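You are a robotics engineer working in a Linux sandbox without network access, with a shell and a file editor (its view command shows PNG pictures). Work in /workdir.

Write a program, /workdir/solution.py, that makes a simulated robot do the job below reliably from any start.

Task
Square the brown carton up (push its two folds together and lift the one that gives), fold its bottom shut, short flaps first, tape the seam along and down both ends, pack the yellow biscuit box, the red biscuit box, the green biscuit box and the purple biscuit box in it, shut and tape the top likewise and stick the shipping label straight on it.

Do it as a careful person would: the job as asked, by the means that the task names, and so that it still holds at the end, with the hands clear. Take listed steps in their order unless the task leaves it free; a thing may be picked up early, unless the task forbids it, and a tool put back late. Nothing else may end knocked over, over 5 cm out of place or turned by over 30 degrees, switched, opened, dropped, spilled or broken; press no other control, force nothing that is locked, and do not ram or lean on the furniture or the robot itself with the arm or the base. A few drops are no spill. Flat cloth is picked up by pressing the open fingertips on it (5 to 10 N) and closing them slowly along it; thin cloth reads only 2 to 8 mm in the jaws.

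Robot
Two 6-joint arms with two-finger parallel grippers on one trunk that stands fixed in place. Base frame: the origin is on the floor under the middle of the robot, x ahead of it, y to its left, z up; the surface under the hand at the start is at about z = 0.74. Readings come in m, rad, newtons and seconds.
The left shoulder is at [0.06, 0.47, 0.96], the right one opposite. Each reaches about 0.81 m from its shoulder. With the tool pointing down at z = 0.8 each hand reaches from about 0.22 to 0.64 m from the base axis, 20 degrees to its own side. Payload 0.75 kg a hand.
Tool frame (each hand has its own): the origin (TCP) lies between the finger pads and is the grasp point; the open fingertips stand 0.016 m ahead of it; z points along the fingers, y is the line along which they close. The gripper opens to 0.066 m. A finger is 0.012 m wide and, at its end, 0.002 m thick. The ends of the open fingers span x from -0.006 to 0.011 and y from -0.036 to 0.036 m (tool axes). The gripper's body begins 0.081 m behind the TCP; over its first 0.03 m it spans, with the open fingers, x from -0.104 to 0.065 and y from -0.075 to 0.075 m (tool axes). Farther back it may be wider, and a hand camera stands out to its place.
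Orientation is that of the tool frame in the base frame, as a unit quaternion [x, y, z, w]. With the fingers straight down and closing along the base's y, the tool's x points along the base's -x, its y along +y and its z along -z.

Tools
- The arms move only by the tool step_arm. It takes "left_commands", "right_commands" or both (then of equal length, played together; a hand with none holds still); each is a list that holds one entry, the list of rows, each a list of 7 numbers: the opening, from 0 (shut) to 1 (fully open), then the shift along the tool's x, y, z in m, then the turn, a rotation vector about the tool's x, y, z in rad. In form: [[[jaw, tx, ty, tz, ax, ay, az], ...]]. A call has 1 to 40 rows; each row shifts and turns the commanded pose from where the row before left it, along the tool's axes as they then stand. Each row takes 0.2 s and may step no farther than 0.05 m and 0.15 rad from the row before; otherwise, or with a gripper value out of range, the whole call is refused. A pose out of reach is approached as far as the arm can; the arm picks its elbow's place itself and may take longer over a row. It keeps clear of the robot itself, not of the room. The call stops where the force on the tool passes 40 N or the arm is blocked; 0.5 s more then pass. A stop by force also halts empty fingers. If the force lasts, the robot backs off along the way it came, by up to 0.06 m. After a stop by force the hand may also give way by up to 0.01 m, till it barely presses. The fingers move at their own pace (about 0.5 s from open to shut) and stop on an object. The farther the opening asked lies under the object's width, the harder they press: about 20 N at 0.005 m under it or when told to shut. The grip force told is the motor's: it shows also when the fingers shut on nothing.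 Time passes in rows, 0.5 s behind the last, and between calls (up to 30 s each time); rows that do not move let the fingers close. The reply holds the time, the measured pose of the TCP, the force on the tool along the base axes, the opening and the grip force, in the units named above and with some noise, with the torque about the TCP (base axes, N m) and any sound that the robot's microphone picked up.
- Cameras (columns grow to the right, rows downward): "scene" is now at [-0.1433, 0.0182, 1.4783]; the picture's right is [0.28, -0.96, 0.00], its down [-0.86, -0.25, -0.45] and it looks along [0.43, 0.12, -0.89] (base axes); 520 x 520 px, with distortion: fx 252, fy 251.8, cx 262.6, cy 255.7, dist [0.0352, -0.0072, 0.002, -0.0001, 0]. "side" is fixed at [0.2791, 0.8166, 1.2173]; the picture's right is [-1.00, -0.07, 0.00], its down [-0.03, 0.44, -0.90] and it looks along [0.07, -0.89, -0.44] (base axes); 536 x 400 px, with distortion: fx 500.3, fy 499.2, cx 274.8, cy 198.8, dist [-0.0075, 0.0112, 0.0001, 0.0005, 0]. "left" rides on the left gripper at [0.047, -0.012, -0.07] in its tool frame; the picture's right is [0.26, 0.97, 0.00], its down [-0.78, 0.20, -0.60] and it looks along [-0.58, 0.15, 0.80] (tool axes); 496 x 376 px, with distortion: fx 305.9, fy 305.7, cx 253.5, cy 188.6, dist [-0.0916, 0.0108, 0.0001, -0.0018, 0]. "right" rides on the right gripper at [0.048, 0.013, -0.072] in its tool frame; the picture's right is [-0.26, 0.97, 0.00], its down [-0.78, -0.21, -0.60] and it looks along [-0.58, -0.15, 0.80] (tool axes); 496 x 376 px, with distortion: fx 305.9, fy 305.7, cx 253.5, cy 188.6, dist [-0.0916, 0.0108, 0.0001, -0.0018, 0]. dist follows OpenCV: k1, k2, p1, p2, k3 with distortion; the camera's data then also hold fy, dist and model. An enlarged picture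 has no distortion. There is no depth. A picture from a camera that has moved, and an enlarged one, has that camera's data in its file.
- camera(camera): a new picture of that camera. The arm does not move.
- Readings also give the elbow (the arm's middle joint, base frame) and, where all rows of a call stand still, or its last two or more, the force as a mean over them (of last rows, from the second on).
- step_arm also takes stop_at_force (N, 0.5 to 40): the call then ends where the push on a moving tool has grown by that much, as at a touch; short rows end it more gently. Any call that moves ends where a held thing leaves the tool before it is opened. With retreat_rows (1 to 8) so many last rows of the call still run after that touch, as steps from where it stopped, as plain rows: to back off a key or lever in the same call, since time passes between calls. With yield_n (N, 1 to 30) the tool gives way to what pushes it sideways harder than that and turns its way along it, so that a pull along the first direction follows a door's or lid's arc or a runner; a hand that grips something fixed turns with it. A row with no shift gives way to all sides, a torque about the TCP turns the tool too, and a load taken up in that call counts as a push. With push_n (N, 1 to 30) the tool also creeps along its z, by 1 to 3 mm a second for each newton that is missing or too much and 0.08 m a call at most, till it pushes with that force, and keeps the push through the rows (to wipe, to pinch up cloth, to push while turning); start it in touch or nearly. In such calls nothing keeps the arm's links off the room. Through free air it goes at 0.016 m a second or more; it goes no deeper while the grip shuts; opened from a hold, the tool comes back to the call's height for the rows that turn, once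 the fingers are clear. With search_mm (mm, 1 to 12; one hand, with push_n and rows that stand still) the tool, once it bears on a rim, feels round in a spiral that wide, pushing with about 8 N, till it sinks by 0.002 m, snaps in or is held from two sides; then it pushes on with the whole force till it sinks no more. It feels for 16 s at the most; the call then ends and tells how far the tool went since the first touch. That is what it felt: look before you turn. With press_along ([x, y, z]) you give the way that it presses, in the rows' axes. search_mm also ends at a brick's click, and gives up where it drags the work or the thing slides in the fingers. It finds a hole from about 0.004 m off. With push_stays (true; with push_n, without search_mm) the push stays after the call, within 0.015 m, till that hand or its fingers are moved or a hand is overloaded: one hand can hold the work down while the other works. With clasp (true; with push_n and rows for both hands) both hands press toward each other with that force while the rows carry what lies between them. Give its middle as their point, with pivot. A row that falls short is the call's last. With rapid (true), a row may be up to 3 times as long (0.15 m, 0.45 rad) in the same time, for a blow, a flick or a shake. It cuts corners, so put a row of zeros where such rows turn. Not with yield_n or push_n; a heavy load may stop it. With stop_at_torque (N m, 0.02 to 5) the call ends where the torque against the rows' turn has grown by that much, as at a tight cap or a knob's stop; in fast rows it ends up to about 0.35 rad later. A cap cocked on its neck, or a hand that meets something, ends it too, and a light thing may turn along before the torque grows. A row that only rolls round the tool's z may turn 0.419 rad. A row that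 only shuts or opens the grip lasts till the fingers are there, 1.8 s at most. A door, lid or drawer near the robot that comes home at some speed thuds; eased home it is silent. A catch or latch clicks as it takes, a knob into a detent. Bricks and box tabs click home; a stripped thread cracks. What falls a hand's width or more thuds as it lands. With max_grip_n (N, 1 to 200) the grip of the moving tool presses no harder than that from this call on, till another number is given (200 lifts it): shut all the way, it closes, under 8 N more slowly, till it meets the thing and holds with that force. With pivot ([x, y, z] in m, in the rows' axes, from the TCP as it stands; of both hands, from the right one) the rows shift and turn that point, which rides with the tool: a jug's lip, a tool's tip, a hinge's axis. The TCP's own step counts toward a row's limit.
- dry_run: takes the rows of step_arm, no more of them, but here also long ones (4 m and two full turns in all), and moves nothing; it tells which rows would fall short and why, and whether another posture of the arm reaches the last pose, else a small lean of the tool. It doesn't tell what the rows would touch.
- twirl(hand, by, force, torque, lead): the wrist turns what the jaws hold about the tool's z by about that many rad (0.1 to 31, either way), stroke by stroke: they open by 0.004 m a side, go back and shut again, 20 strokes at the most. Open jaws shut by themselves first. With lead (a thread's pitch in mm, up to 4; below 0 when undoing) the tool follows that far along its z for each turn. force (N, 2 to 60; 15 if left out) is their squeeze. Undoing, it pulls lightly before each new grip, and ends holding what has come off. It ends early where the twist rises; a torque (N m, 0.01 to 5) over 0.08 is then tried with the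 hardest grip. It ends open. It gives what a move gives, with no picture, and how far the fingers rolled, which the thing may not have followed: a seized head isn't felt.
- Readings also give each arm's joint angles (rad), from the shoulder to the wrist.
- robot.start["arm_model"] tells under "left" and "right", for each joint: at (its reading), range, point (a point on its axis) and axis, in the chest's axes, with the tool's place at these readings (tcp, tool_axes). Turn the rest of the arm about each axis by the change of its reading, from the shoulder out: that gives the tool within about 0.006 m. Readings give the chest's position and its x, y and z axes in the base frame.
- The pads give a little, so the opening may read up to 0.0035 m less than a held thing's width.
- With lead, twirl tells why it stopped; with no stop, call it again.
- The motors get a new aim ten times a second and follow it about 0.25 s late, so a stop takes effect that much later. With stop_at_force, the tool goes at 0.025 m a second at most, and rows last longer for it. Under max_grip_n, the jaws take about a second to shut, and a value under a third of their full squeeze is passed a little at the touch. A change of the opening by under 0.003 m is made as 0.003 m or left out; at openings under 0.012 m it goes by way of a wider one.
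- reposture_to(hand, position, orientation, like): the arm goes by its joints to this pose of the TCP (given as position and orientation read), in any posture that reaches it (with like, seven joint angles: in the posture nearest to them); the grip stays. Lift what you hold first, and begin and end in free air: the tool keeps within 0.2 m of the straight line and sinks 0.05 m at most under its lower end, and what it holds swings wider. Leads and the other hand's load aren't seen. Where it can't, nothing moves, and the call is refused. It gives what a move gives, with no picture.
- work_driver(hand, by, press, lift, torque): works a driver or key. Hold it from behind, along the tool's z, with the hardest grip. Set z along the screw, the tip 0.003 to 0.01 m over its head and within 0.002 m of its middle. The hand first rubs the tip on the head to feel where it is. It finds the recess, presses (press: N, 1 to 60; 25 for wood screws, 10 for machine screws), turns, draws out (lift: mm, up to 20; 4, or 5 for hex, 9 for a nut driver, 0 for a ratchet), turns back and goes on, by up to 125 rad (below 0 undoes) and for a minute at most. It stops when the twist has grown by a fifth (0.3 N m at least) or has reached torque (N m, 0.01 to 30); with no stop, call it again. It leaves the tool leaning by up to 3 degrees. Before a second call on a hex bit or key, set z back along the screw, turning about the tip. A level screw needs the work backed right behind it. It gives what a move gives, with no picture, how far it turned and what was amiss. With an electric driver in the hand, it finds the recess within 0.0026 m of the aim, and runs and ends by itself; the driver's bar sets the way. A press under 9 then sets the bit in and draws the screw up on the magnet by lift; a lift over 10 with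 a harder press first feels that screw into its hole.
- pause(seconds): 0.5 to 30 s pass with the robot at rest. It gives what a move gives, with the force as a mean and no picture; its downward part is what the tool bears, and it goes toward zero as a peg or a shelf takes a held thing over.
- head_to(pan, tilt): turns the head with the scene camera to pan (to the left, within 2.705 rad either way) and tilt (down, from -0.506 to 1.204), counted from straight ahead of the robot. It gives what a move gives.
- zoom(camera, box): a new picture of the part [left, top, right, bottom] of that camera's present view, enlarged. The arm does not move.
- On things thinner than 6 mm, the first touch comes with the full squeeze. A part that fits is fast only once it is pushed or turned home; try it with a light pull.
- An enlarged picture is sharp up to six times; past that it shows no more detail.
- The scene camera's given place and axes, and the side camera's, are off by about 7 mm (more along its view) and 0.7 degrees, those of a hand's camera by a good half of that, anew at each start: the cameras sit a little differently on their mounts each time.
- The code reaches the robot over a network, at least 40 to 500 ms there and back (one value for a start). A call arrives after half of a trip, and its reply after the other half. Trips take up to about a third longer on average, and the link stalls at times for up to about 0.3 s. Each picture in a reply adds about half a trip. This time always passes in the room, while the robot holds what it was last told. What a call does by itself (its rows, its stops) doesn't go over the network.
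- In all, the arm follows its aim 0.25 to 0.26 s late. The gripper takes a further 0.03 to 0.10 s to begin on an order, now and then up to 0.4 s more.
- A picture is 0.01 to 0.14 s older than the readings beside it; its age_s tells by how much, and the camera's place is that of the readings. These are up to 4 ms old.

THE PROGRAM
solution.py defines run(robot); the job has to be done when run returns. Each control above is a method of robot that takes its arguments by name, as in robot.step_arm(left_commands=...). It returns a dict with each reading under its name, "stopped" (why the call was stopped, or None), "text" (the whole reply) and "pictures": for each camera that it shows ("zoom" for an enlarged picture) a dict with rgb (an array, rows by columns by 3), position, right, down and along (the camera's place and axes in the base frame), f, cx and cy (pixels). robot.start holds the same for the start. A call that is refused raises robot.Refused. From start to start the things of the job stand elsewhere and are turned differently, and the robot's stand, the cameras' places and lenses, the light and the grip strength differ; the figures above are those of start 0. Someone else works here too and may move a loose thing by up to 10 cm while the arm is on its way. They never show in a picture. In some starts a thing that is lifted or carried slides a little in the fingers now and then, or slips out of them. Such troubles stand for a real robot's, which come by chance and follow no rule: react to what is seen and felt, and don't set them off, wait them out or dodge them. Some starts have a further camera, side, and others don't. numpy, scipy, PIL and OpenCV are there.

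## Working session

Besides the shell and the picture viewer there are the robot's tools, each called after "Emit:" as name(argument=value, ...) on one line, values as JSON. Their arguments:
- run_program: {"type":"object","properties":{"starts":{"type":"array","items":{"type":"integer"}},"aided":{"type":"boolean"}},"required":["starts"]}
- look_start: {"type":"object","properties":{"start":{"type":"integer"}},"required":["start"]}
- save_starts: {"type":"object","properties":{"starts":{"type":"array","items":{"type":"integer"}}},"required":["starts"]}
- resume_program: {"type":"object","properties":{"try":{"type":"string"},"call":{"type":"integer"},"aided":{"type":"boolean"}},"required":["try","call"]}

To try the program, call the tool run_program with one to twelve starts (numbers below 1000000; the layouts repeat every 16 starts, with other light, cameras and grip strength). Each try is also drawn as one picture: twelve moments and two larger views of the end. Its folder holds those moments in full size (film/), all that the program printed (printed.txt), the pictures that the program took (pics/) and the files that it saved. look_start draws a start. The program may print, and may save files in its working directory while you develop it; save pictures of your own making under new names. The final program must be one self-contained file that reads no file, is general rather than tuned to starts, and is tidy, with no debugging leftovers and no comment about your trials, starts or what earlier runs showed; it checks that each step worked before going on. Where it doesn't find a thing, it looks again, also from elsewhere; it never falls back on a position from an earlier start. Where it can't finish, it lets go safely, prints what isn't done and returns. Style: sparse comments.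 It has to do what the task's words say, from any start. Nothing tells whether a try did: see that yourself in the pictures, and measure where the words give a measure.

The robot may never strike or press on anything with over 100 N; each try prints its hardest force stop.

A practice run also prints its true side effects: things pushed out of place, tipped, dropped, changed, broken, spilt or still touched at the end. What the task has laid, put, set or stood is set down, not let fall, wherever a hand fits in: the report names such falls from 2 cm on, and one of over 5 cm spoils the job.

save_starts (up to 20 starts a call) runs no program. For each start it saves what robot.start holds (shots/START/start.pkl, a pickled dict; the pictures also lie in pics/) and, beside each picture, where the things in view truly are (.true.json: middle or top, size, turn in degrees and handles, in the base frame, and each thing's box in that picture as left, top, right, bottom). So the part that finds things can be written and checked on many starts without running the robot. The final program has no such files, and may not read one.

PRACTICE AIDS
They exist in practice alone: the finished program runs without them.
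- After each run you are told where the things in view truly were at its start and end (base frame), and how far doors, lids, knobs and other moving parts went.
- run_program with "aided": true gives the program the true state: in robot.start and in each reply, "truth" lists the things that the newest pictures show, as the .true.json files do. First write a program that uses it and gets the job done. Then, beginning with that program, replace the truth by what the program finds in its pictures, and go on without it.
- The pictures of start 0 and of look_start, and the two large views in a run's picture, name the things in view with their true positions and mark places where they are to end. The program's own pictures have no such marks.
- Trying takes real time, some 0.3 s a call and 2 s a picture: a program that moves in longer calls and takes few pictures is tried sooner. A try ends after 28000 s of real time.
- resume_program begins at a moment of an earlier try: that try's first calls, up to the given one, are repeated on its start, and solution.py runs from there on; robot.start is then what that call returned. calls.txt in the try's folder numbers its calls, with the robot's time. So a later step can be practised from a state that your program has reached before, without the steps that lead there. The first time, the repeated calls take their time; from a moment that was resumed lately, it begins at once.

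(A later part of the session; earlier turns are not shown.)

```bash
cd /workdir && cat src/sight.py
```

```text
LABEL_TOP, GUN_HEIGHT = TABLE + 0.075, TABLE + 0.029
ROLL = np.array([0.1295, 0.0273, 0])
PINCH = np.array([0.002, 0, 0.011])
GUN_PIECES = ("gun handle", "gun roll", "gun nose")
OPEN, SHUT = (0, 0, 0, 0), (90, 90, 90, 90)
PLATE = [Block(frame(None, [-0.0317, 0, 0.828]), [0.4176, 1.206, 0.01], "dark"),
         Block(frame(None, [-0.2064, 0, 0.836]), [0.0848, 0.0848, 0.006], "white", True)]
STANDS = [Block(frame(None, [-0.01, y, 0.88]), [0.2, 0.2, 0.09]) for y in (-0.52, 0.52)] + [Block(frame(None, [-0.2, 0, 1]), [0.04, 0.04, 0.33])]
FINGERTIPS = [b for s in (1, -1) for b in (
    Block(frame(None, [0.004, s * 0.0338, TIP - 0.002]), [0.01, 0.0015, 0.004], "dark"),
    part(frame(aim([0.337, -s * 0.087, 1], Y), [-0.001, s * 0.033, TIP]), [0.002, s * 0.0005, -0.016], [0.004, 0.001, 0.028], "dark"),
    part(frame(aim([-0.243, -s * 0.36, 1], Y), [0.009, s * 0.0345, TIP]), [-0.002, -s * 0.0005, -0.016], [0.004, 0.001, 0.028], "dark"))]


def lying_frame(F, angle):
    """The carton's middle when it lies on a long wall whose middle is F."""
    return F @ frame(np.column_stack([Y, Z, X]), [0, -WIDE * cos(angle), 0.003 + WIDE * sin(angle)])


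def lying_parts(x, y, yaw, angle, bottom=OPEN):
    """The lying carton; its bottom, once shut, faces away from the robot."""
    return carton_parts(lying_frame(flat(x, y, TABLE, yaw), angle), angle, OPEN, bottom)


def standing_parts(C, angle=90, flaps=OPEN):
    """The carton under C, the middle of its upper creases; flaps go far, right, near, left."""
    below = OPEN if C[2, 3] > TABLE + WALL + FLAP / 2 else SHUT
    return carton_parts(C @ frame(turn(Z, 90), [0, 0, -WALL / 2]), angle, below, flaps)


def gun_parts(G):
    return [part(G, [0.001, 0, 0], [0.12, 0.022, 0.026], "red"), part(G, ROLL, [0.1075, 0.1075, 0.0487], "tape", True),
            part(G, ROLL, [0.072, 0.072, 0.051], "red", True), part(G, ROLLER, [0.024, 0.024, 0.05], "dark", True),
            part(G, [0.145, -0.012, -0.0275], [0.2, 0.07, 0.003])]


def gun_blocks(G):
    return [part(G, [0.01, 0, 0], [0.14, 0.024, 0.03]), part(G, ROLL, [0.1, 0.1, 0.058]), part(G, [0.19, -0.015, 0], [0.114, 0.062, 0.058])]


def feeder_parts(x, y, yaw):
    L = flat(x, y, LABEL_TOP, yaw)
    return [Block(L, [0.09, 0.06, 0.0004], "white"), part(L, [0.038, 0, -0.038], [0.118, 0.118, 0.074], "dark")]


def board_parts(x, y, yaw):
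    return [part(flat(x, y, TABLE, yaw) @ frame(turn(Y, 17)), [0.002, 0, 0.154], [0.004, 0.412, 0.308], "white")]


def table_grey(rgb):
    c = rgb.reshape(-1, 3) + 1.0
    return np.median(c[(np.abs(np.log(c / c[:, 1:2])).max(1) < 0.22) & (c[:, 1] > 70)], 0)


def plane(z):
    return np.stack(np.meshgrid(np.arange(0.1, 0.8, 0.004), np.arange(-0.6, 0.6, 0.004), z, indexing="ij"), -1)[:, :, 0]


class Sight:
    """Finds things by laying models of them on the pictures, and keeps the rig's room up to date."""

    def __init__(self, rig):
        self.rig, self.robot = rig, rig.robot
        self.fix, self.grey, self.mount, self.seen, self.last = np.eye(4), {}, {}, {}, {}
        self.rated = {h: inv(rig.told(h)) @ View(self.robot.start["pictures"][h]).T for h in HANDS}

    def zoom(self, P, size):
        """The scene camera's enlarged view of everything within size of P."""
        whole = View(self.whole, self.fix)
        half = min(size * whole.K[0, 0] / at(inv(whole.T), P)[2], len(whole.rgb) / 2)
        corner = np.clip(whole.project(P) - half, 0, len(whole.rgb) - 2 * half)
        box = [int(v) for v in (*corner, *corner + int(2 * half))]
        return View(self.robot.zoom(camera="scene", box=box)["pictures"]["zoom"], self.fix, self.grey["scene"])

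    def overview(self):
        return self.zoom([0.42, -0.03, TABLE], 0.5)

    def screens(self, *but):
        """What may hide a thing: the robot and the other things."""
        arms = [b for h in HANDS for b in carried(self.rig.pose(h), HAND) + [forearm(h, self.rig.joints(h))]]
        return [DECK, PLATE[0], *arms, *(b for name, parts in self.seen.items() if name not in but for b in parts)]

    def align_head(self):
        """Correct the scene camera's place by the robot's own base plate."""
        self.robot.head_to(pan=0.0, tilt=1.0)
        self.whole = self.robot.camera(camera="scene")["pictures"]["scene"]
        whole = View(self.whole)
        self.grey["scene"] = table_grey(128 * whole.sample(whole.project(plane(TABLE)[35:125, 75:225])))
        views = [self.zoom(P, 0.22) for P in ([0.1, 0.45, 0.833], [0.1, -0.45, 0.833], [-0.22, 0.13, 0.833], [-0.22, -0.13, 0.833])]
        x, share = fit(views + [self.overview(), View(self.whole, grey=self.grey["scene"])], lambda *p: carried(motion(whole.eye, *p), PLATE), [0] * 6, [0.007] * 3 + [0.7] * 3, STANDS)
        if share > 0.5:
            self.fix = inv(whole.T) @ inv(motion(whole.eye, *x)) @ whole.T

    def unhidden(self, view, P, *but):
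        """Which of the points no known thing hides."""
        screens = [Block(b.T, 2 * b.half + 0.008, drum=b.drum) for b in self.screens(*but)]
        depth = view.cast(screens, view.project(P).reshape(-1, 2))[1].reshape(P.shape[:-1])
        return depth > at(inv(view.T), P)[..., 2]

    def spots(self, name, view, colours, z, size, yaws=(0,), count=3):
        """Where a patch of these colours and this size may lie at height z, as x, y and yaw, likeliest first."""
        P = plane(z)
        rgb = view.sample(view.project(P))
        like = cv2.morphologyEx(np.max([likeness(rgb, c) for c in colours], 0), cv2.MORPH_CLOSE, np.ones((3, 3)))
        like = (like - 0.4) * self.unhidden(view, P, name)
        around = np.stack(np.meshgrid(*[np.arange(-55, 56) * 0.004] * 2, indexing="ij"), -1)
        outside = [(np.abs(around @ turn(Z, yaw)[:2, :2]) - np.divide(size, 2)).max(2) for yaw in yaws]
        score = np.array([cv2.filter2D(like, -1, (d < 0) * 2.0 - (d < 0.016)) for d in outside])
        found = []
        for _ in range(count):
            k, i, j = np.unravel_index(score.argmax(), score.shape)
            found.append((*P[i, j, :2], yaws[k]))
            score[:, np.linalg.norm(P - P[i, j], axis=2) < 0.05] = -np.inf
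        return found

    def find(self, name, model, guess, doubt, size, elsewhere, least=0.45):
        """The parameters of a thing's model: near guess, else near the guesses that elsewhere makes of an overview."""
        def look(guess, doubt):
            middle = np.mean([b.T[:3, 3] for b in model(*guess)], 0)
            x, share = fit([self.zoom(middle, size)], model, guess, doubt, screens)
            self.note(name, x, share)
            return x if share >= least else None

        screens = self.screens(name)
        x = None if guess is None else look(guess, doubt)
        if x is None:
            view = self.overview()
            x, share = max((fit([view], model, guess, doubt, screens) for guess in elsewhere(view)), key=lambda r: r[1])
            x = look(x, np.multiply(doubt, 0.5)) if share > 0.7 * least else None
        if x is None:
            raise Failed(f"the {name} was not found")
        self.seen[name], self.last[name] = model(*x), x
        return x

    def note(self, *what):
        pass

    def carton(self, model, guess, doubt, z, elsewhere=None):
        def around(_):
            return [[guess[0] + dx, guess[1] + dy, guess[2] + yaw, *guess[3:]]
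                    for dx in np.linspace(-0.08, 0.08, 5) for dy in np.linspace(-0.08, 0.08, 5) for yaw in (-12, 0, 12)]

        x = self.find("carton", model, guess, doubt, 0.22, elsewhere or around)
        T = flat(*x[:2], z, x[2])
        P = at(inv(T), np.vstack([b.points() for b in self.seen["carton"]]))
        self.rig.room["carton"] = part(T, (P.min(0) + P.max(0)) / 2, np.ptp(P, axis=0))
        return T, x[3:]

    def flat_carton(self, F=None):
        def elsewhere(view):
            return [(x - WIDE * sin(yaw), y + WIDE * cos(yaw), yaw)
                    for x, y, yaw in self.spots("carton", view, ["card"], TABLE + 0.008, (0.227, 0.334), range(-60, 61, 4), 2)]

        return self.carton(lambda x, y, yaw: lying_parts(x, y, yaw, 2), None if F is None else place_of(F), (0.008, 0.008, 3), TABLE, elsewhere)[0]

    def lying(self, F, angle, bottom=OPEN, doubt=10):
        """The lying carton: the middle of its lower wall, and the angle of its end walls."""
        F, (angle,) = self.carton(lambda *p: lying_parts(*p, bottom), [*place_of(F), angle], (0.012, 0.012, 4, doubt), TABLE)
        return F, angle

    def standing(self, C, flaps, doubt=8):
        """The standing carton: the middle of its upper creases, and how far its upper flaps are folded."""
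        C, x = self.carton(lambda x, y, yaw, angle, *flaps: standing_parts(flat(x, y, C[2, 3], yaw), angle, flaps),
                           [*place_of(C), 90, *flaps], [0.012, 0.012, 4, 2] + [doubt] * 4, C[2, 3])
        return C, x[1:]

    def biscuit(self, name):
        """A biscuit box on the table as a block, whichever face it rests on."""
        def elsewhere(view):
            places = self.spots(name, view, [name], TABLE + 0.02, (0.085, 0.055), range(0, 180, 15), 2)
            return [(x, y, yaw + more) for x, y, yaw in places for more in (0, -30, 30, 90)]

        for size, least in ((BOX, 0.62), (BOX[[0, 2, 1]], 0.62), (BOX[[1, 2, 0]], 0.62), (BOX, 0.4)):
            guess = place_of(self.rig.room[name].T) if name in self.rig.room else None
            try:
                self.find(name, lambda x, y, yaw: [Block(flat(x, y, TABLE + size[2] / 2, yaw), size, name)],
                          guess, (0.008, 0.008, 12), 0.11, elsewhere, least)
            except Failed:
                continue
            self.rig.room[name] = self.seen[name][0]
            return self.seen[name][0]
        raise Failed(f"the {name} box was not found")

    def gun(self):
        def lying(x, y, yaw):
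            return flat(x, y, GUN_HEIGHT, yaw) @ frame(None, -ROLL)

        def elsewhere(view):
            places = self.spots("gun", view, ["tape", "red"], GUN_HEIGHT + 0.01, (0.1, 0.1), count=2)
            return [(x, y, yaw) for x, y, _ in places for yaw in range(-60, 61, 20)]

        G = lying(*self.find("gun", lambda *p: gun_parts(lying(*p)), self.last.get("gun"), (0.01, 0.01, 8), 0.2, elsewhere))
        self.rig.room.update(zip(GUN_PIECES, gun_blocks(G)))
        return G

    def held_gun(self, grip):
        """The tool's pose in the frame of the gun that it holds, starting from the last such pose."""
        tool = self.rig.pose("right")

        def gun(swing, pry, twist, x, y, z):
            return tool @ motion(PINCH, 0, 0, 0, 0, swing, 0) @ motion(PINCH, 0, 0, 0, pry, 0, twist) @ inv(grip) @ frame(None, [x, y, z])

        view = self.zoom(at(tool @ inv(grip), [0.11, 0, 0]), 0.2)
        screens = [b for b in self.screens("gun") if not np.allclose(b.T, tool @ HAND[0].T)]
        x, share = fit([view], lambda *p: gun_parts(gun(*p)), [0] * 6, [8, 3, 3, 0.005, 0.0015, 0.0015], screens)
        self.note("held", x, share)
        return inv(gun(*x)) @ tool if share > 0.3 else grip

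    def label(self):
        def elsewhere(view):
            return self.spots("feeder", view, ["white"], LABEL_TOP, (0.09, 0.06), range(-45, 46, 5), 4)

        self.find("feeder", feeder_parts, self.last.get("feeder"), (0.006, 0.006, 5), 0.12, elsewhere)
        self.rig.room.update(zip(("label", "feeder"), self.seen["feeder"]))
        return self.rig.room["label"].T

    def surroundings(self):
        """Enter the instruction board and the things of other jobs in the room."""
        def elsewhere(_):
            return [(x, y, 0) for x in (0.61, 0.67) for y in np.linspace(-0.25, 0.15, 5)]

        self.find("board", board_parts, None, (0.02, 0.03, 3), 0.3, elsewhere, 0.3)
        self.rig.room["board"] = part(self.seen["board"][0].T, [0.01, 0, 0], [0.024, 0.42, 0.31])
        view, P = self.overview(), plane(TABLE)
        coloured = (np.ptp(view.sample(view.project(P)), axis=2) > 0.2) & self.unhidden(view, P)
        other = cv2.erode(coloured.astype(np.uint8), np.ones((3, 3))) > 0
        edge = P[other & (P[..., 1] > 0.1) & (P[..., 0] < 0.55), 1].min(initial=0.6) - 0.006
        self.rig.room["low things"] = Block(flat(0.38, edge + 0.3, TABLE + 0.015, 0), [0.4, 0.6, 0.03])
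        self.rig.room["tall things"] = Block(flat(0.5, edge + 0.5, TABLE + 0.07, 0), [0.6, 0.6, 0.14])

    def hand_view(self, hand, shot=None, faults=None):
        q, pic = shot or (self.rig.joints(hand), self.robot.camera(camera=hand)["pictures"][hand])
        fix = inv(pose_for(hand, q, FAULTLESS) @ self.rated[hand]) @ pose_for(hand, q, faults) @ self.mount[hand]
        return View(pic, fix, self.grey[hand])

    def lookouts(self, hand, target, count=12):
        """Varied postures in free air from which the hand's camera sees target."""
        rng, ray, found = np.random.default_rng(1), self.rated[hand][:3, :3] @ unit([0, -0.25, 1]), []
        for R in Rot.random(20000, rng).as_matrix():
            if (R @ ray)[2] < -0.4 and (R[2, 0] < -0.5 or len(found) % 2):
                T = frame(R, target - R @ (rng.uniform(0.24, 0.36) * ray + self.rated[hand][:3, 3]))
                P = hand_points(T, 1)
                found += [q for q in postures(hand, T) if slack(q) > 0.2 and abs(q[4]) > 0.3 and abs(q[3]) < 1.9 and P[:, 2].min() > LABEL_TOP + 0.03
                          and gap(np.vstack([P, forearm(hand, q).points()]), self.rig.room.values()) > 0.04][:1]
                if len(found) == count:
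                    break
        while found:
            yield found.pop(int(np.argmin([np.abs(q - self.rig.arms[hand].q).max() for q in found])))

    def align_hand(self, hand, shots, things, middle):
        """Work out the arm's true geometry from its camera's pictures of its fingertips and of known things."""
        self.grey[hand] = table_grey(np.array([pic["rgb"][::4, ::4] for _, pic in shots]))
        fingers = View(dict(shots[0][1], rgb=np.median([pic["rgb"] for _, pic in shots], 0)), grey=self.grey[hand])
        tool = fingers.T @ inv(self.rated[hand])
        shift, _ = max((fit([fingers], lambda *p: carried(tool @ frame(None, p), FINGERTIPS), depth * self.rated[hand][:3, 2], [0.004] * 3)
                        for depth in (-0.016, -0.008, 0, 0.008, 0.016)), key=lambda r: r[1])
        doubt = np.r_[[0.003] * 3, [0.45] * 3, np.radians([1, 1, 1, 2, 2, 2]), [0.002] * 3, [0.3] * 3]

        def geometry(p):
            p = p * doubt
            return (motion(SHOULDER[hand], *p[:6]), p[6:12], frame(None, p[12:15])), motion(TIP * Z, *-shift, *p[15:]) @ self.rated[hand]

        def misfit(p):
            faults, mount = geometry(p)
            errors = [tool @ pose_for(hand, q, faults) @ mount @ inv(camera) for q, tool, camera in sightings]
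            return np.r_[np.ravel([((at(E, middle) - middle) / 0.0012, rotvec(E[:3, :3]) / 0.005) for E in errors]), p]

        p = np.zeros(len(doubt))
        for spread in (1.0, 0.4):
            faults, self.mount[hand] = geometry(p)
            sightings = []
            for q, pic in shots:
                view = self.hand_view(hand, (q, pic), faults)
                T = view.T @ inv(self.mount[hand])
                screens = [DECK] + [part(T, [0.003, s * 0.045, -0.025], [0.03, 0.024, 0.08]) for s in (1, -1)]
                x, share = fit([view], lambda *m: carried(inv(motion(T[:3, 3], *m)), things), [0] * 6, spread * np.repeat([0.008, 2.5], 3), screens)
                if share > 0.6:
                    sightings.append((q, T @ inv(pose_for(hand, q, faults)), motion(T[:3, 3], *x) @ view.T))
            result = least_squares(misfit, p, loss="soft_l1", f_scale=2)
            p = result.x
            self.note(hand, len(sightings), np.std(result.fun[:-len(p)]), 1000 * shift, p)
        FAULTS[hand], self.mount[hand] = geometry(p)
        return len(sightings) >= 5
```

```bash
cd /workdir && cat src/job.py
```

```text
SIGNS = (("left", 1), ("right", -1))
DOWN = aim(-Z, Y)
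PARK = {"left": frame(DOWN, [0.27, 0.5, 1.06]), "right": frame(DOWN, [0.27, -0.52, 1.06])}
NOSE = np.array([0.243, 0, -0.029])
GRIP, SWING = 0.015, 43
UPSIDE_DOWN, RIGHT_WAY_UP = TABLE + WALL + FLAP, TABLE + WALL + 0.0015
GUN_WEIGHT = 3.6 * Z


def leaning(outward, forward=0.0):
    """Fingers down and closing along y, the wrist leant to the left and toward the robot."""
    return turn(Y, -forward) @ turn(X, -outward) @ DOWN


def inward(s, pitch):
    """Fingers pointing in from the left (s = 1) or right end, closing across, the camera block on top."""
    return aim([0, -s * cos(pitch), -sin(pitch)], -s * X)


def upright(R):
    return R if R[2, 0] < 0 else R @ turn(Z, 180)


HANGING = frame(aim([cos(SWING), 0, sin(SWING)], Y), [GRIP, 0, 0]) @ frame(None, [-0.004, 0, -0.012])


def gun_at(C, y, z, lean, x=0.0):
    """The gun travelling toward the carton's right end with its roller's middle at (x, y, z)."""
    G = np.column_stack([[0, -sin(lean), -cos(lean)], [0, cos(lean), -sin(lean)], X])
    return C @ frame(G, np.array([x, y, z]) - G @ ROLLER)


def body(C, flaps=0.0):
    """The standing carton as a block, with this much of its flaps above C."""
    return part(C, [0, 0, (TABLE - C[2, 3] + flaps) / 2], [2 * WIDE + 0.006, 2 * LONG + 0.006, C[2, 3] - TABLE + flaps])


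class Moves:
    """The hands' movements; with a rehearsal for a rig and no sight, they are only thought through."""

    def __init__(self, rig, sight):
        self.rig, self.sight = rig, sight

    def both(self, pose, *steps, **options):
        """Play pose(s, *step) with the left hand (s = 1) and the right."""
        return self.rig.move(*[[pose(s, *np.atleast_1d(step)) for step in steps] for _, s in SIGNS], **options)

    def enter_both(self, pose, *steps):
        for hand, s in SIGNS:
            self.rig.enter(hand, [pose(s, *np.atleast_1d(step)) for step in steps])

    def jaws(self, width, rest=1):
        self.rig.move(jaw={h: width for h in HANDS}, rest=rest)

    def note(self, tag):
        pass

    def park(self, *hands):
        for hand in hands or HANDS:
            self.rig.enter(hand, PARK[hand])

    def drag(self, F, goal, x):
        """Press two fingertips on the flat carton and slide it to goal."""
        def finger(s, share, up=0.0):
            T = blend(F, goal, share)
            return tip_at(at(T, [x, 0.11 * s - WIDE, 0.009 + up]), T[:3, :3] @ leaning(6 * s, 6))

        self.jaws(0, rest=0)
        self.enter_both(finger, (0, 0.07), 0, 0.5, 1, (1, 0.07))
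        self.both(finger, (0, 0.015), rest=1)
        self.rig.settle(*HANDS, within=0.002)
        self.both(finger, 0, speed=0.04, push=dict.fromkeys(HANDS, -7 * Z), rest=1)
        for share in (0.5, 1):
            self.rig.fits(part(blend(F, goal, share), [0, -WIDE, 0.005], [0.227, 0.325, 0.01]))
        self.both(finger, 0.25, 0.5, 0.75, 1, speed=0.05, spin=0.25, rest=2)
        self.both(finger, (1, 0.015), speed=0.05, push=dict.fromkeys(HANDS, 0 * Z))
        self.both(finger, (1, 0.07))

    def crack_open(self, F, heights, x=0.0, forward=0):
        """Push the two folds together with the fingertips and lift the right one."""
        rig = self.rig

        def fold(s, push, left_z, right_z):
            if s > 0:
                return F @ tip_at([x, LONG - push, left_z], leaning(28, forward), -0.0015)
            return F @ tip_at([0, -LONG - 2 * WIDE + push, right_z], leaning(-14), -0.033)

        rig.move(jaw={"left": 0, "right": 1})
        self.enter_both(fold, (-0.012, 0.1, 0.1), (-0.012, 0, 0))
        self.both(fold, (-0.012, 0.02, 0.02), rest=1)
        rig.settle(*HANDS, within=0.002)
        self.both(fold, (-0.012, -0.004, -0.004), speed=0.04, rest=1)
        table = [at(inv(F) @ rig.pose(h), [0, side, TIP])[2] for h, side in zip(HANDS, (-0.0015, -0.033))]
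        low, high = np.add(table, heights)
        self.both(fold, (-0.01, low, high), speed=0.03, rest=1)
        rig.settle(*HANDS, within=0.0007)
        for push, lift in ((0.004, 0), (0.007, 0.008), (0.01, 0.02), (0.018, 0.025), (0.026, 0.03)):
            self.both(fold, (push, low + 0.2 * push, high + lift), speed=0.03)
        self.note(f"push {push} {np.round(table, 4)}")
        return table

    def square(self, F, travel, x, forward):
        """Open the carton, turn its end walls well past upright and let them spring back; it moves right by travel."""
        rig = self.rig
        table = self.crack_open(F, (0.001, 0.0077), x, forward)

        def shift(angle):
            return travel * (1 - cos(min(angle, 90)))

        def stop(angle, push=0.008):
            up = np.interp(angle, (55, 100), (0, 0.05))
            p = [x, LONG - shift(angle) - push - up * cos(angle), table[0] + 0.002 + up * sin(angle)]
            return F @ tip_at(p, leaning(np.interp(angle, (45, 85, 110), (28, 46, 58)), max(forward, 200 * up)), -0.0015)

        def notch(angle):
            push, press, lean = (np.interp(angle, (20, 70, 95), v) for v in ((0.014, 0.01, 0.006), (0, 0, 0.006), (14, 14, 0)))
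            p = [0, -LONG - shift(angle) - 2 * WIDE * cos(angle) + push, table[1] + 0.004 + 2 * WIDE * sin(angle) - press]
            return F @ tip_at(p, leaning(-lean), -0.033)

        rig.move(stop(20, 0.014), notch(20), speed=0.03, rest=1)
        rig.fits(part(F, [0, -travel, 0.07], [0.227, 0.21, 0.14]))
        self.note("20")
        for angles in ((30, 45), (60, 75), (82, 88), (95, 102), (108, 113)):
            rig.move([stop(a) for a in angles], [notch(a) for a in angles], speed=0.05, rest=1)
            self.note(f"{angles}")
        away = rig.goal("left")
        rig.move(left=[shifted(away, F[:3, :3] @ d) for d in ([0, 0.03, 0.01], [0, 0.07, 0.09], [-0.03, 0.12, 0.17])], speed=0.12)
        self.note("away")
        rig.move(right=[notch(a) for a in (120, 127, 132)], speed=0.05, rest=1)
        self.note("over")
        rig.pause(6)
        rig.move(right=[shifted(rig.goal("right"), F[:3, :3] @ d) for d in ([0, -0.01, 0.07], [0, -0.12, 0.13])], speed=0.08)
        self.park()
        return F @ frame(None, [0, -travel, 0])

    def stand(self, K, C, pitch=41):
        """Take the lying carton by the short flaps at its near end and stand it with that end up."""
        rig = self.rig
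        end = C @ frame(np.column_stack([Y, X, -Z]), [0, 0, -WALL / 2])
        R = aim([0, -cos(pitch), sin(pitch)], X)
        R = R if R[1, 0] < 0 else R @ turn(Z, 180)

        def carton(share, up):
            T = blend(K, end, share)
            if up:
                T[2, 3] = TABLE + up + (end[2, 3] - TABLE) * sin(90 * share) + 0.07 * cos(90 * share) + 0.02 * sin(180 * share)
            return T

        def pinch(s, share, back=0.0, up=0.0):
            return carton(share, up) @ tip_at(np.array([s * (LONG + 0.0015), 0.011, -0.092]) - back * R[:, 2], R)

        way = [(v, 0, 0.012) for v in np.linspace(0, 1, 12)] + [(1,)]
        self.jaws(0.7, rest=0)
        self.enter_both(pinch, (0, 0.06, 0.07), (0, 0.05), (0,), *way)
        self.both(pinch, (0, 0.05), rest=1)
        rig.settle(*HANDS, within=0.002)
        self.both(pinch, (0,), speed=0.06, rest=1)
        self.jaws(0, rest=2)
        self.note("pinched")
        for share in np.linspace(0, 1, 6):
            rig.fits(part(carton(share, 0.012), [0, 0, (end[2, 3] - TABLE - 0.1135) / 2], [0.206, 0.14, end[2, 3] - TABLE + 0.1135]))
        self.both(pinch, *way[:-1], speed=0.1)
        self.both(pinch, (1,), speed=0.04, rest=1)

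    def let_go_stood(self, C, *hands):
        self.rig.move(jaw={h: 0.6 for h in hands}, push={h: np.zeros(3) for h in hands}, rest=2)
        self.rig.move(**{h: [C @ tip_at([0.005, s * LONG, up], leaning(0, tilt)) for up, tilt in ((0.07, -35), (0.11, -10))]
                         for h, s in SIGNS if h in hands}, speed=0.12)

    def flare(self, C):
        """While the left hand holds the carton down, bend its far flap outward to make room for packing."""
        rig = self.rig

        def pinch(angle, back=0.0):
            R = upright(inward(-1, 45))
            return C @ frame(turn(Y, angle), [WIDE, 0, 0]) @ tip_at(np.array([0.0015, -0.035, 0.05]) - back * R[:, 2], R)

        bend = [pinch(a) for a in np.linspace(0, 75, 7)]
        rig.go("right", jaw=0.5)
        rig.enter("right", [pinch(0, 0.05)] + bend + [pinch(40, 0.05)])
        rig.settle("right", within=0.002)
        rig.move(right=bend[0], speed=0.06, push={"left": -10 * Z}, rest=1)
        rig.go("right", jaw=0, rest=2)
        self.note("pinched")
        rig.fits(part(C, [0.03, 0, 0.03], [0.2, 0.206, 0.07]))
        rig.go("right", bend, spin=0.4, rest=1)
        self.note("bent")
        rig.pause(15)
        rig.go("right", [pinch(55), pinch(40)], spin=0.4, rest=1)
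        rig.go("right", jaw=0.4, rest=1)
        rig.go("right", pinch(40, 0.05), speed=0.1)

    def short_flaps(self, C):
        """Fold both short flaps far in and hold them until their creases have set."""
        def finger(s, angle, r=0.05, up=0.0):
            p = [0, s * (LONG + 0.0015 - r * sin(angle)), r * cos(angle) - 0.0035 + up]
            return C @ tip_at(p, leaning(12.5 * s, 8))

        self.jaws(0, rest=0)
        self.enter_both(finger, (-30, 0.06, 0.06), (-30, 0.06), (90,), (146,))
        self.both(finger, (-30, 0.06), rest=1)
        self.rig.settle(*HANDS, within=0.002)
        self.both(finger, (0, 0.054), 30, 55, 80, 100, 120, 140, 150, speed=0.08, rest=1)
        self.note("short over")
        self.rig.pause(30)
        self.rig.pause(20)
        self.both(finger, 120, 100, 80, 55, (55, 0.05, 0.07), speed=0.1)

    def long_flaps(self, C, flare, goal, side, far=86, rest=45):
        """Pinch the long flaps at opposite ends, slide the carton to goal and bend them to far."""
        def pinch(s, angle, share=1.0, back=0.0, up=0.0):
            R = upright(inward(s, 31.5))
            flap = s * side
            angle = max(angle, -flare if flap > 0 else 0)
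            T = shifted(blend(C, goal, share), up * Z) @ frame(turn(Y, -flap * angle), [flap * WIDE, 0, 0])
            return T @ tip_at(np.array([flap * 0.0015, s * 0.08, 0.045]) - back * R[:, 2], R)

        start = -flare
        slide = [(0, v, 0, 0.004) for v in np.linspace(0, 1, 5)] + [0]
        bend = list(np.linspace(0, far, 9))
        ease = list(np.linspace(far, rest, 4))
        self.jaws(0.6, rest=0)
        self.enter_both(pinch, (start, 0, 0.06, 0.04), (start, 0, 0.05), (start, 0), (start / 2, 0), *slide, *bend, *ease, (rest, 1, 0.05))
        self.both(pinch, (start, 0, 0.05), rest=1)
        self.rig.settle(*HANDS, within=0.002)
        self.both(pinch, (start, 0), speed=0.08, rest=1)
        self.jaws(0, rest=2)
        self.note("pinched")
        self.both(pinch, (start / 2, 0), (0, 0), spin=0.4)
        for share in (0.5, 1):
            self.rig.fits(body(blend(C, goal, share), 0.05))
        self.both(pinch, *slide, speed=0.08, spin=0.3, rest=1)
        self.note("slid")
        self.both(pinch, *bend, spin=0.4, rest=1)
        self.note("bent")
        self.rig.pause(25)
        self.both(pinch, *ease, spin=0.4, rest=1)
        self.jaws(0.4)
        self.both(pinch, (rest, 1, 0.05), (rest, 1, 0.06, 0.05), speed=0.1)

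    def press_shut(self, C, pitch=35, yaw=0):
        """Press both long flaps flat with the left hand's open fingers."""
        rig = self.rig
        path = [C @ tip_at([0, 0.04, z], upright(turn(Z, yaw) @ inward(1, pitch))) for z in (0.085, 0.06, 0.012, 0.005)]
        rig.move(jaw={"left": 1.0})
        rig.enter("left", path)
        rig.place(left=path[1], within=0.002)
        rig.go("left", path[2], speed=0.05, push=-7 * Z)
        rig.move(jaw={"left": 0.65}, rest=1)
        rig.go("left", path[3], push=-18 * Z, rest=1)
        self.note("pressed")

    def gun_way(self, G, steps=((0, 8), (10, 7), (20, 5), (30, 4), (40, 2), (50, 1))):
        """From the grip on the lying gun up an arc about its nose; steps pair its rise with the hand's lean."""
        grip = np.array([GRIP, 0, 0])
        return [G @ frame(leaning(0, lean), NOSE + turn(Y, rise) @ (grip - NOSE) - leaning(0, lean) @ PINCH) for rise, lean in steps]

    def take_gun(self, G):
        """Lift the gun so that it hangs from the fingers, and swing it to their near side."""
        rig = self.rig
        way = self.gun_way(G)
        for name in GUN_PIECES:
            rig.room.pop(name, None)
        rig.move(jaw={"right": 0.7})
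        rig.enter("right", [shifted(way[0], 0.12 * Z)] + way)
        rig.place(right=shifted(way[0], 0.04 * Z), within=0.002)
        rig.place(right=way[0], speed=0.08)
        rig.go("right", way[0], jaw=0, rest=2)
        self.note("gripped")
        rig.go("right", way, speed=0.08, push=GUN_WEIGHT / 2)
        high = [way[-1][0, 3] - 0.06, way[-1][1, 3], 1.06]
        rig.go("right", [frame(G[:3, :3] @ DOWN, high)], speed=0.08, push=GUN_WEIGHT, rest=2)
        self.note("hanging")
        rig.go("right", [frame(turn(Z, 25) @ leaning(0, a), [0.34, high[1], 1.13]) for a in (25, SWING + 28, SWING)], speed=0.1, spin=0.4, rest=2)
        self.grip = HANGING
        self.note("swung")

    def return_gun(self, G):
        """Lean the gun forward, stand it on its nose and lay it down."""
        rig = self.rig
        way = self.gun_way(G, ((55, SWING + 32), (50, SWING + 20), (45, 45), (40, 25), (30, 12), (20, 8), (10, 8), (0, 8)))
        high = shifted(way[0], 0.11 * Z)
        rig.go("right", [frame(G[:3, :3] @ leaning(0, SWING), high[:3, 3]), high], speed=0.1, spin=0.4, rest=2)
        self.note("swung back")
        rig.go("right", way[0], speed=0.08, rest=1)
        self.note("nose")
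        rig.go("right", way[:4], speed=0.08, spin=0.4, push=GUN_WEIGHT / 2, rest=1)
        self.note("half")
        rig.go("right", way[4:], speed=0.08, push=np.zeros(3), rest=1)
        self.note("laid")
        rig.move(jaw={"right": 0.8}, rest=1)
        rig.load["right"] = []
        rig.room.update(zip(GUN_PIECES, gun_blocks(G)))
        rig.go("right", shifted(rig.goal("right"), 0.13 * Z))

    def hold_aside(self, C, pitch=36, yaw=55, roll=0):
        """Pin the carton down by its near edge, clear of the seam."""
        rig = self.rig
        path = [C @ tip_at([-0.042, 0.02, z], upright(turn(Z, yaw) @ inward(1, pitch)) @ turn(Z, roll)) for z in (0.04, 0.008, 0.003)]
        rig.go("left", push=np.zeros(3))
        rig.go("left", shifted(rig.goal("left"), 0.04 * Z), speed=0.1)
        rig.move(jaw={"left": 0})
        rig.enter("left", path)
        rig.settle("left", within=0.002)
        rig.go("left", path[1], speed=0.05)
        rig.go("left", path[2], push=-22 * Z, rest=1)
        self.note("pinned")

    def grip_on_gun(self):
        H = self.sight.held_gun(self.grip) if self.sight else HANGING
        self.rig.load["right"] = gun_blocks(inv(H))
        return H

    def roll(self, C, H, *steps, **options):
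        self.rig.go("right", [gun_at(C, *step) @ H for step in steps], **{"speed": 0.04, "rest": 1, **options})
        self.note(f"{steps[-1]}")

    def poise(self, C, *steps, **options):
        """Carry the gun through free air, see how it hangs and set its roller right; returns the grip."""
        H = self.grip
        self.rig.go("right", [gun_at(C, *step) @ H for step in steps], **{"speed": 0.1, "spin": 0.5, "rest": 1, **options})
        H = self.grip = self.grip_on_gun()
        self.rig.place(right=gun_at(C, *steps[-1]) @ H, speed=0.06, within=0.002)
        self.note(f"poised {steps[-1]}")
        return H

    def tack(self, C):
        self.grip = self.grip_on_gun()
        H = self.poise(C, (-0.16, 0.07, -12), (-0.04, 0.045, -10))
        self.roll(C, H, (-0.025, 0.03, -10), (-0.025, 0.016, -8))
        self.roll(C, H, (-0.025, 0.012, -8), push=-4 * Z)
        self.roll(C, H, (-0.085, 0.012, -8))
        self.roll(C, H, (-0.085, 0.03, -10), push=GUN_WEIGHT)
        self.roll(C, H, (-0.15, 0.09, -20), speed=0.08)

    def strip(self, C):
        """Lay one strip up the left end, along the seam and down the right end, and cut it."""
        rig, along = self.rig, C[:3, 1]
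        self.grip = self.grip_on_gun()
        self.poise(C, (0, 0.07, -20), (0.145, 0.05, -20))
        H = self.poise(C, (0.145, 0, -15), (0.135, -0.038, -8), speed=0.06)
        self.roll(C, H, (0.1, -0.038, -4), (0.08, -0.038, 0), (0.06, -0.038, 3))
        self.roll(C, H, (0.06, -0.02, 3), (0.06, -0.004, 3))
        H = self.poise(C, (0.115, -0.004, -6), (0.12, 0.03, -8), (0.1, 0.035, -8), speed=0.05)
        self.roll(C, H, (0.088, 0.028, -6), (0.088, 0.012, -4), push=-6 * Z)
        self.roll(C, H, (-0.09, 0.012, -10))
        self.roll(C, H, (-0.095, 0.028, -15), push=GUN_WEIGHT)
        self.poise(C, (-0.115, 0.04, -40), (-0.13, 0.035, -60), (-0.135, 0.03, -80))
        H = self.poise(C, (-0.13, -0.006, -80), speed=0.06)
        y = -0.115
        for _ in range(4):
            rig.move(right=gun_at(C, y, -0.006, -80) @ H, push={"right": GUN_WEIGHT + 6 * along, "left": -22 * Z - 4 * along}, speed=0.04, rest=1)
            self.note(f"bear {y:.3f}")
            ahead = -rig.lag("right") @ along
            if ahead < 0.003:
                break
            y += ahead
        self.roll(C, H, (y, -0.027, -80))
        rig.move(right=gun_at(C, y - 0.025, -0.025, -80) @ H, push={"right": GUN_WEIGHT, "left": -22 * Z}, speed=0.04)
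        self.roll(C, H, (-0.2, 0.03, -55), speed=0.08)

    def slide(self, C, goal):
        """Clasp the end walls between the open fingertips and slide the carton to goal."""
        def clasp(s, share, back=0.0, up=0.0):
            return blend(C, goal, share) @ tip_at([0.018, s * (LONG + 0.002 + back), up - 0.016], upright(inward(s, 9)))

        def squeeze(T, force):
            return {hand: -s * force * T[:3, 1] for hand, s in SIGNS}

        self.jaws(0.9, rest=0)
        self.enter_both(clasp, (0, 0.03, 0.08), (0, 0.02), 0, 0.5, 1, (1, 0.03, 0.06))
        self.both(clasp, (0, 0.02), speed=0.1, rest=1)
        self.rig.settle(*HANDS, within=0.002)
        self.both(clasp, 0, speed=0.04, push=squeeze(C, 10), rest=1)
        for share in (0.5, 1):
            self.rig.fits(body(blend(C, goal, share)))
        self.both(clasp, 0.25, 0.5, 0.75, 1, speed=0.08, spin=0.3, push=squeeze(goal, 10), rest=1)
        self.both(clasp, (1, 0.02), speed=0.05, push=squeeze(goal, 0))
        self.both(clasp, (1, 0.04, 0.03))

    def lay_down(self, C, x):
        """Clasp the end walls between three fingertips and tip the carton onto its far wall, its middle at x."""
        def carton(share, up=0.0):
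            z = TABLE + up + (WIDE + 0.0035) * sin(90 * share) + (WALL / 2 + FLAP) * cos(90 * share)
            return flat(C[0, 3] + share * (x - C[0, 3]), C[1, 3], z, yaw_of(C)) @ frame(turn(Y, 90 * share))

        def clasp(s, share, back=0.0, up=0.0):
            B = carton(share, up)
            R = C[:3, :3] @ turn(Y, 0 if s > 0 else 90 * share - 45) @ upright(inward(s, 6))
            return tip_at(at(B, [-0.046 if s > 0 else -0.036, s * (LONG + 0.002 + back), 0.005]), R)

        def squeeze(force):
            return {hand: -s * force * C[:3, 1] for hand, s in SIGNS}

        roll = [(v, 0, 0.008 * min(1, 5 * v, 5 - 5 * v)) for v in np.linspace(0, 1, 11)]
        self.rig.move(jaw={"left": 0, "right": 0.85})
        self.enter_both(clasp, (0, 0.03, 0.06), (0, 0.02), *roll, (1, 0.03, 0.06))
        self.both(clasp, (0, 0.02), speed=0.1, rest=1)
        self.rig.settle(*HANDS, within=0.002)
        self.both(clasp, 0, speed=0.04, push=squeeze(11), rest=1)
        self.note("clasped")
        for share in (0.3, 0.6, 1):
            self.rig.fits(part(carton(share), [0, 0, -FLAP / 2], [0.14, 0.206, WALL + FLAP]))
        self.both(clasp, *roll[1:], speed=0.08, spin=0.4, rest=1)
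        self.note("rolled")
        self.both(clasp, (1, 0.02), speed=0.05, push=squeeze(0))
        self.both(clasp, (1, 0.04, 0.08))
        return flat(x, C[1, 3], TABLE, yaw_of(C))

    def grips(self, name, choices):
        """The hands and ways that can take a box, from choices of (tilt, side tilt, offset along it)."""
        room = self.rig.room
        others = [b for n, b in room.items() if n != name]
        for tilt, side, offset in choices:
            for end in (0, 180):
                T = room[name].T @ frame(turn(Z, end)) @ tip_at([offset, 0, 0.003], turn(X, side) @ leaning(0, tilt))
                way = [shifted(T, 0.05 * Z - 0.02 * T[:3, 2]), shifted(T, 0.025 * Z), T]
                for hand in sorted(HANDS, key=lambda h: np.linalg.norm(T[:3, 3] - SHOULDER[h])):
                    if max(map(slack, postures(hand, T)), default=-1) > 0.04 and best_posture(hand, way)[0] > 0.04 \
                            and gap(hand_points(T, 1), others) > 0.004 and gap(at(T, BODY), others) > 0.015:
                        yield hand, way

    def pick(self, name, hand, way):
        rig = self.rig
        rig.go(hand, jaw=1.0)
        rig.enter(hand, way)
        rig.place(**{hand: way[1]}, speed=0.1)
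        rig.go(hand, way[2], speed=0.06, rest=1)
        rig.go(hand, jaw=0, rest=1)
        self.note(f"gripped {name}")
        held = inv(way[2]) @ rig.room.pop(name).T
        rig.load[hand] = [Block(held, BOX)]
        rig.go(hand, way[::-1], speed=0.1)
        return Block(held, BOX).points()

    def put_in(self, C, hand, load, ys, floor):
        """Lower the held box at the first of ys, slide it through the others and let go."""
        rig = self.rig

        def held(y, up=0.0):
            T = tip_at(at(C, [0.035, y, 0]), C[:3, :3] @ turn(Z, 60 * y) @ turn(X, 400 * y) @ leaning(0, 18))
            return shifted(T, (floor + 0.003 + up - at(T, load)[:, 2].min()) * Z)

        def shaft(y):
            inner = np.clip(y, -0.03, 0.03)
            return [held(inner, TABLE + 0.18 - floor), held(inner, 0.06), held(y, 0.02), held(y)]

        way = shaft(ys[0]) + [held(y) for y in ys[1:]]
        rig.enter(hand, way)
        rig.settle(hand, within=0.002)
        if rig.opening(hand) < 0.02:
            return False
        rig.go(hand, way, speed=0.08, rest=1)
        self.note("down")
        rig.go(hand, jaw=0.92, rest=1)
        rig.load[hand] = []
        rig.go(hand, shaft(ys[-1])[::-1], speed=0.1)
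        return True

    def pack(self, C):
        choices = sorted(((a, b, u) for a in (10, 15, 20, 25, 30) for b in (0, -12, 12) for u in (0.018, 0.008)),
                         key=lambda c: abs(c[0] - 18) + 1.5 * abs(c[1]) - 600 * c[2])
        todo = ["yellow", "red", "green", "purple"]
        slots = [((0.053,), 0.0065), ((-0.016, 0.02, 0.007), 0.0065), ((-0.054,), 0.0065), ((0.003,), 0.038)]
        while slots:
            self.rig.room.update({n: Block(B, BOX) for n, B in self.sight.boxes().items() if n in todo})
            name, (hand, way) = next((n, g) for c in choices for n in todo for g in self.grips(n, [c]))
            self.park(*set(HANDS) - {hand})
            load = self.pick(name, hand, way)
            if self.put_in(C, hand, load, slots[0][0], TABLE + slots[0][1]):
                todo.remove(name)
                slots.pop(0)
            self.note(f"packed {name}")
```

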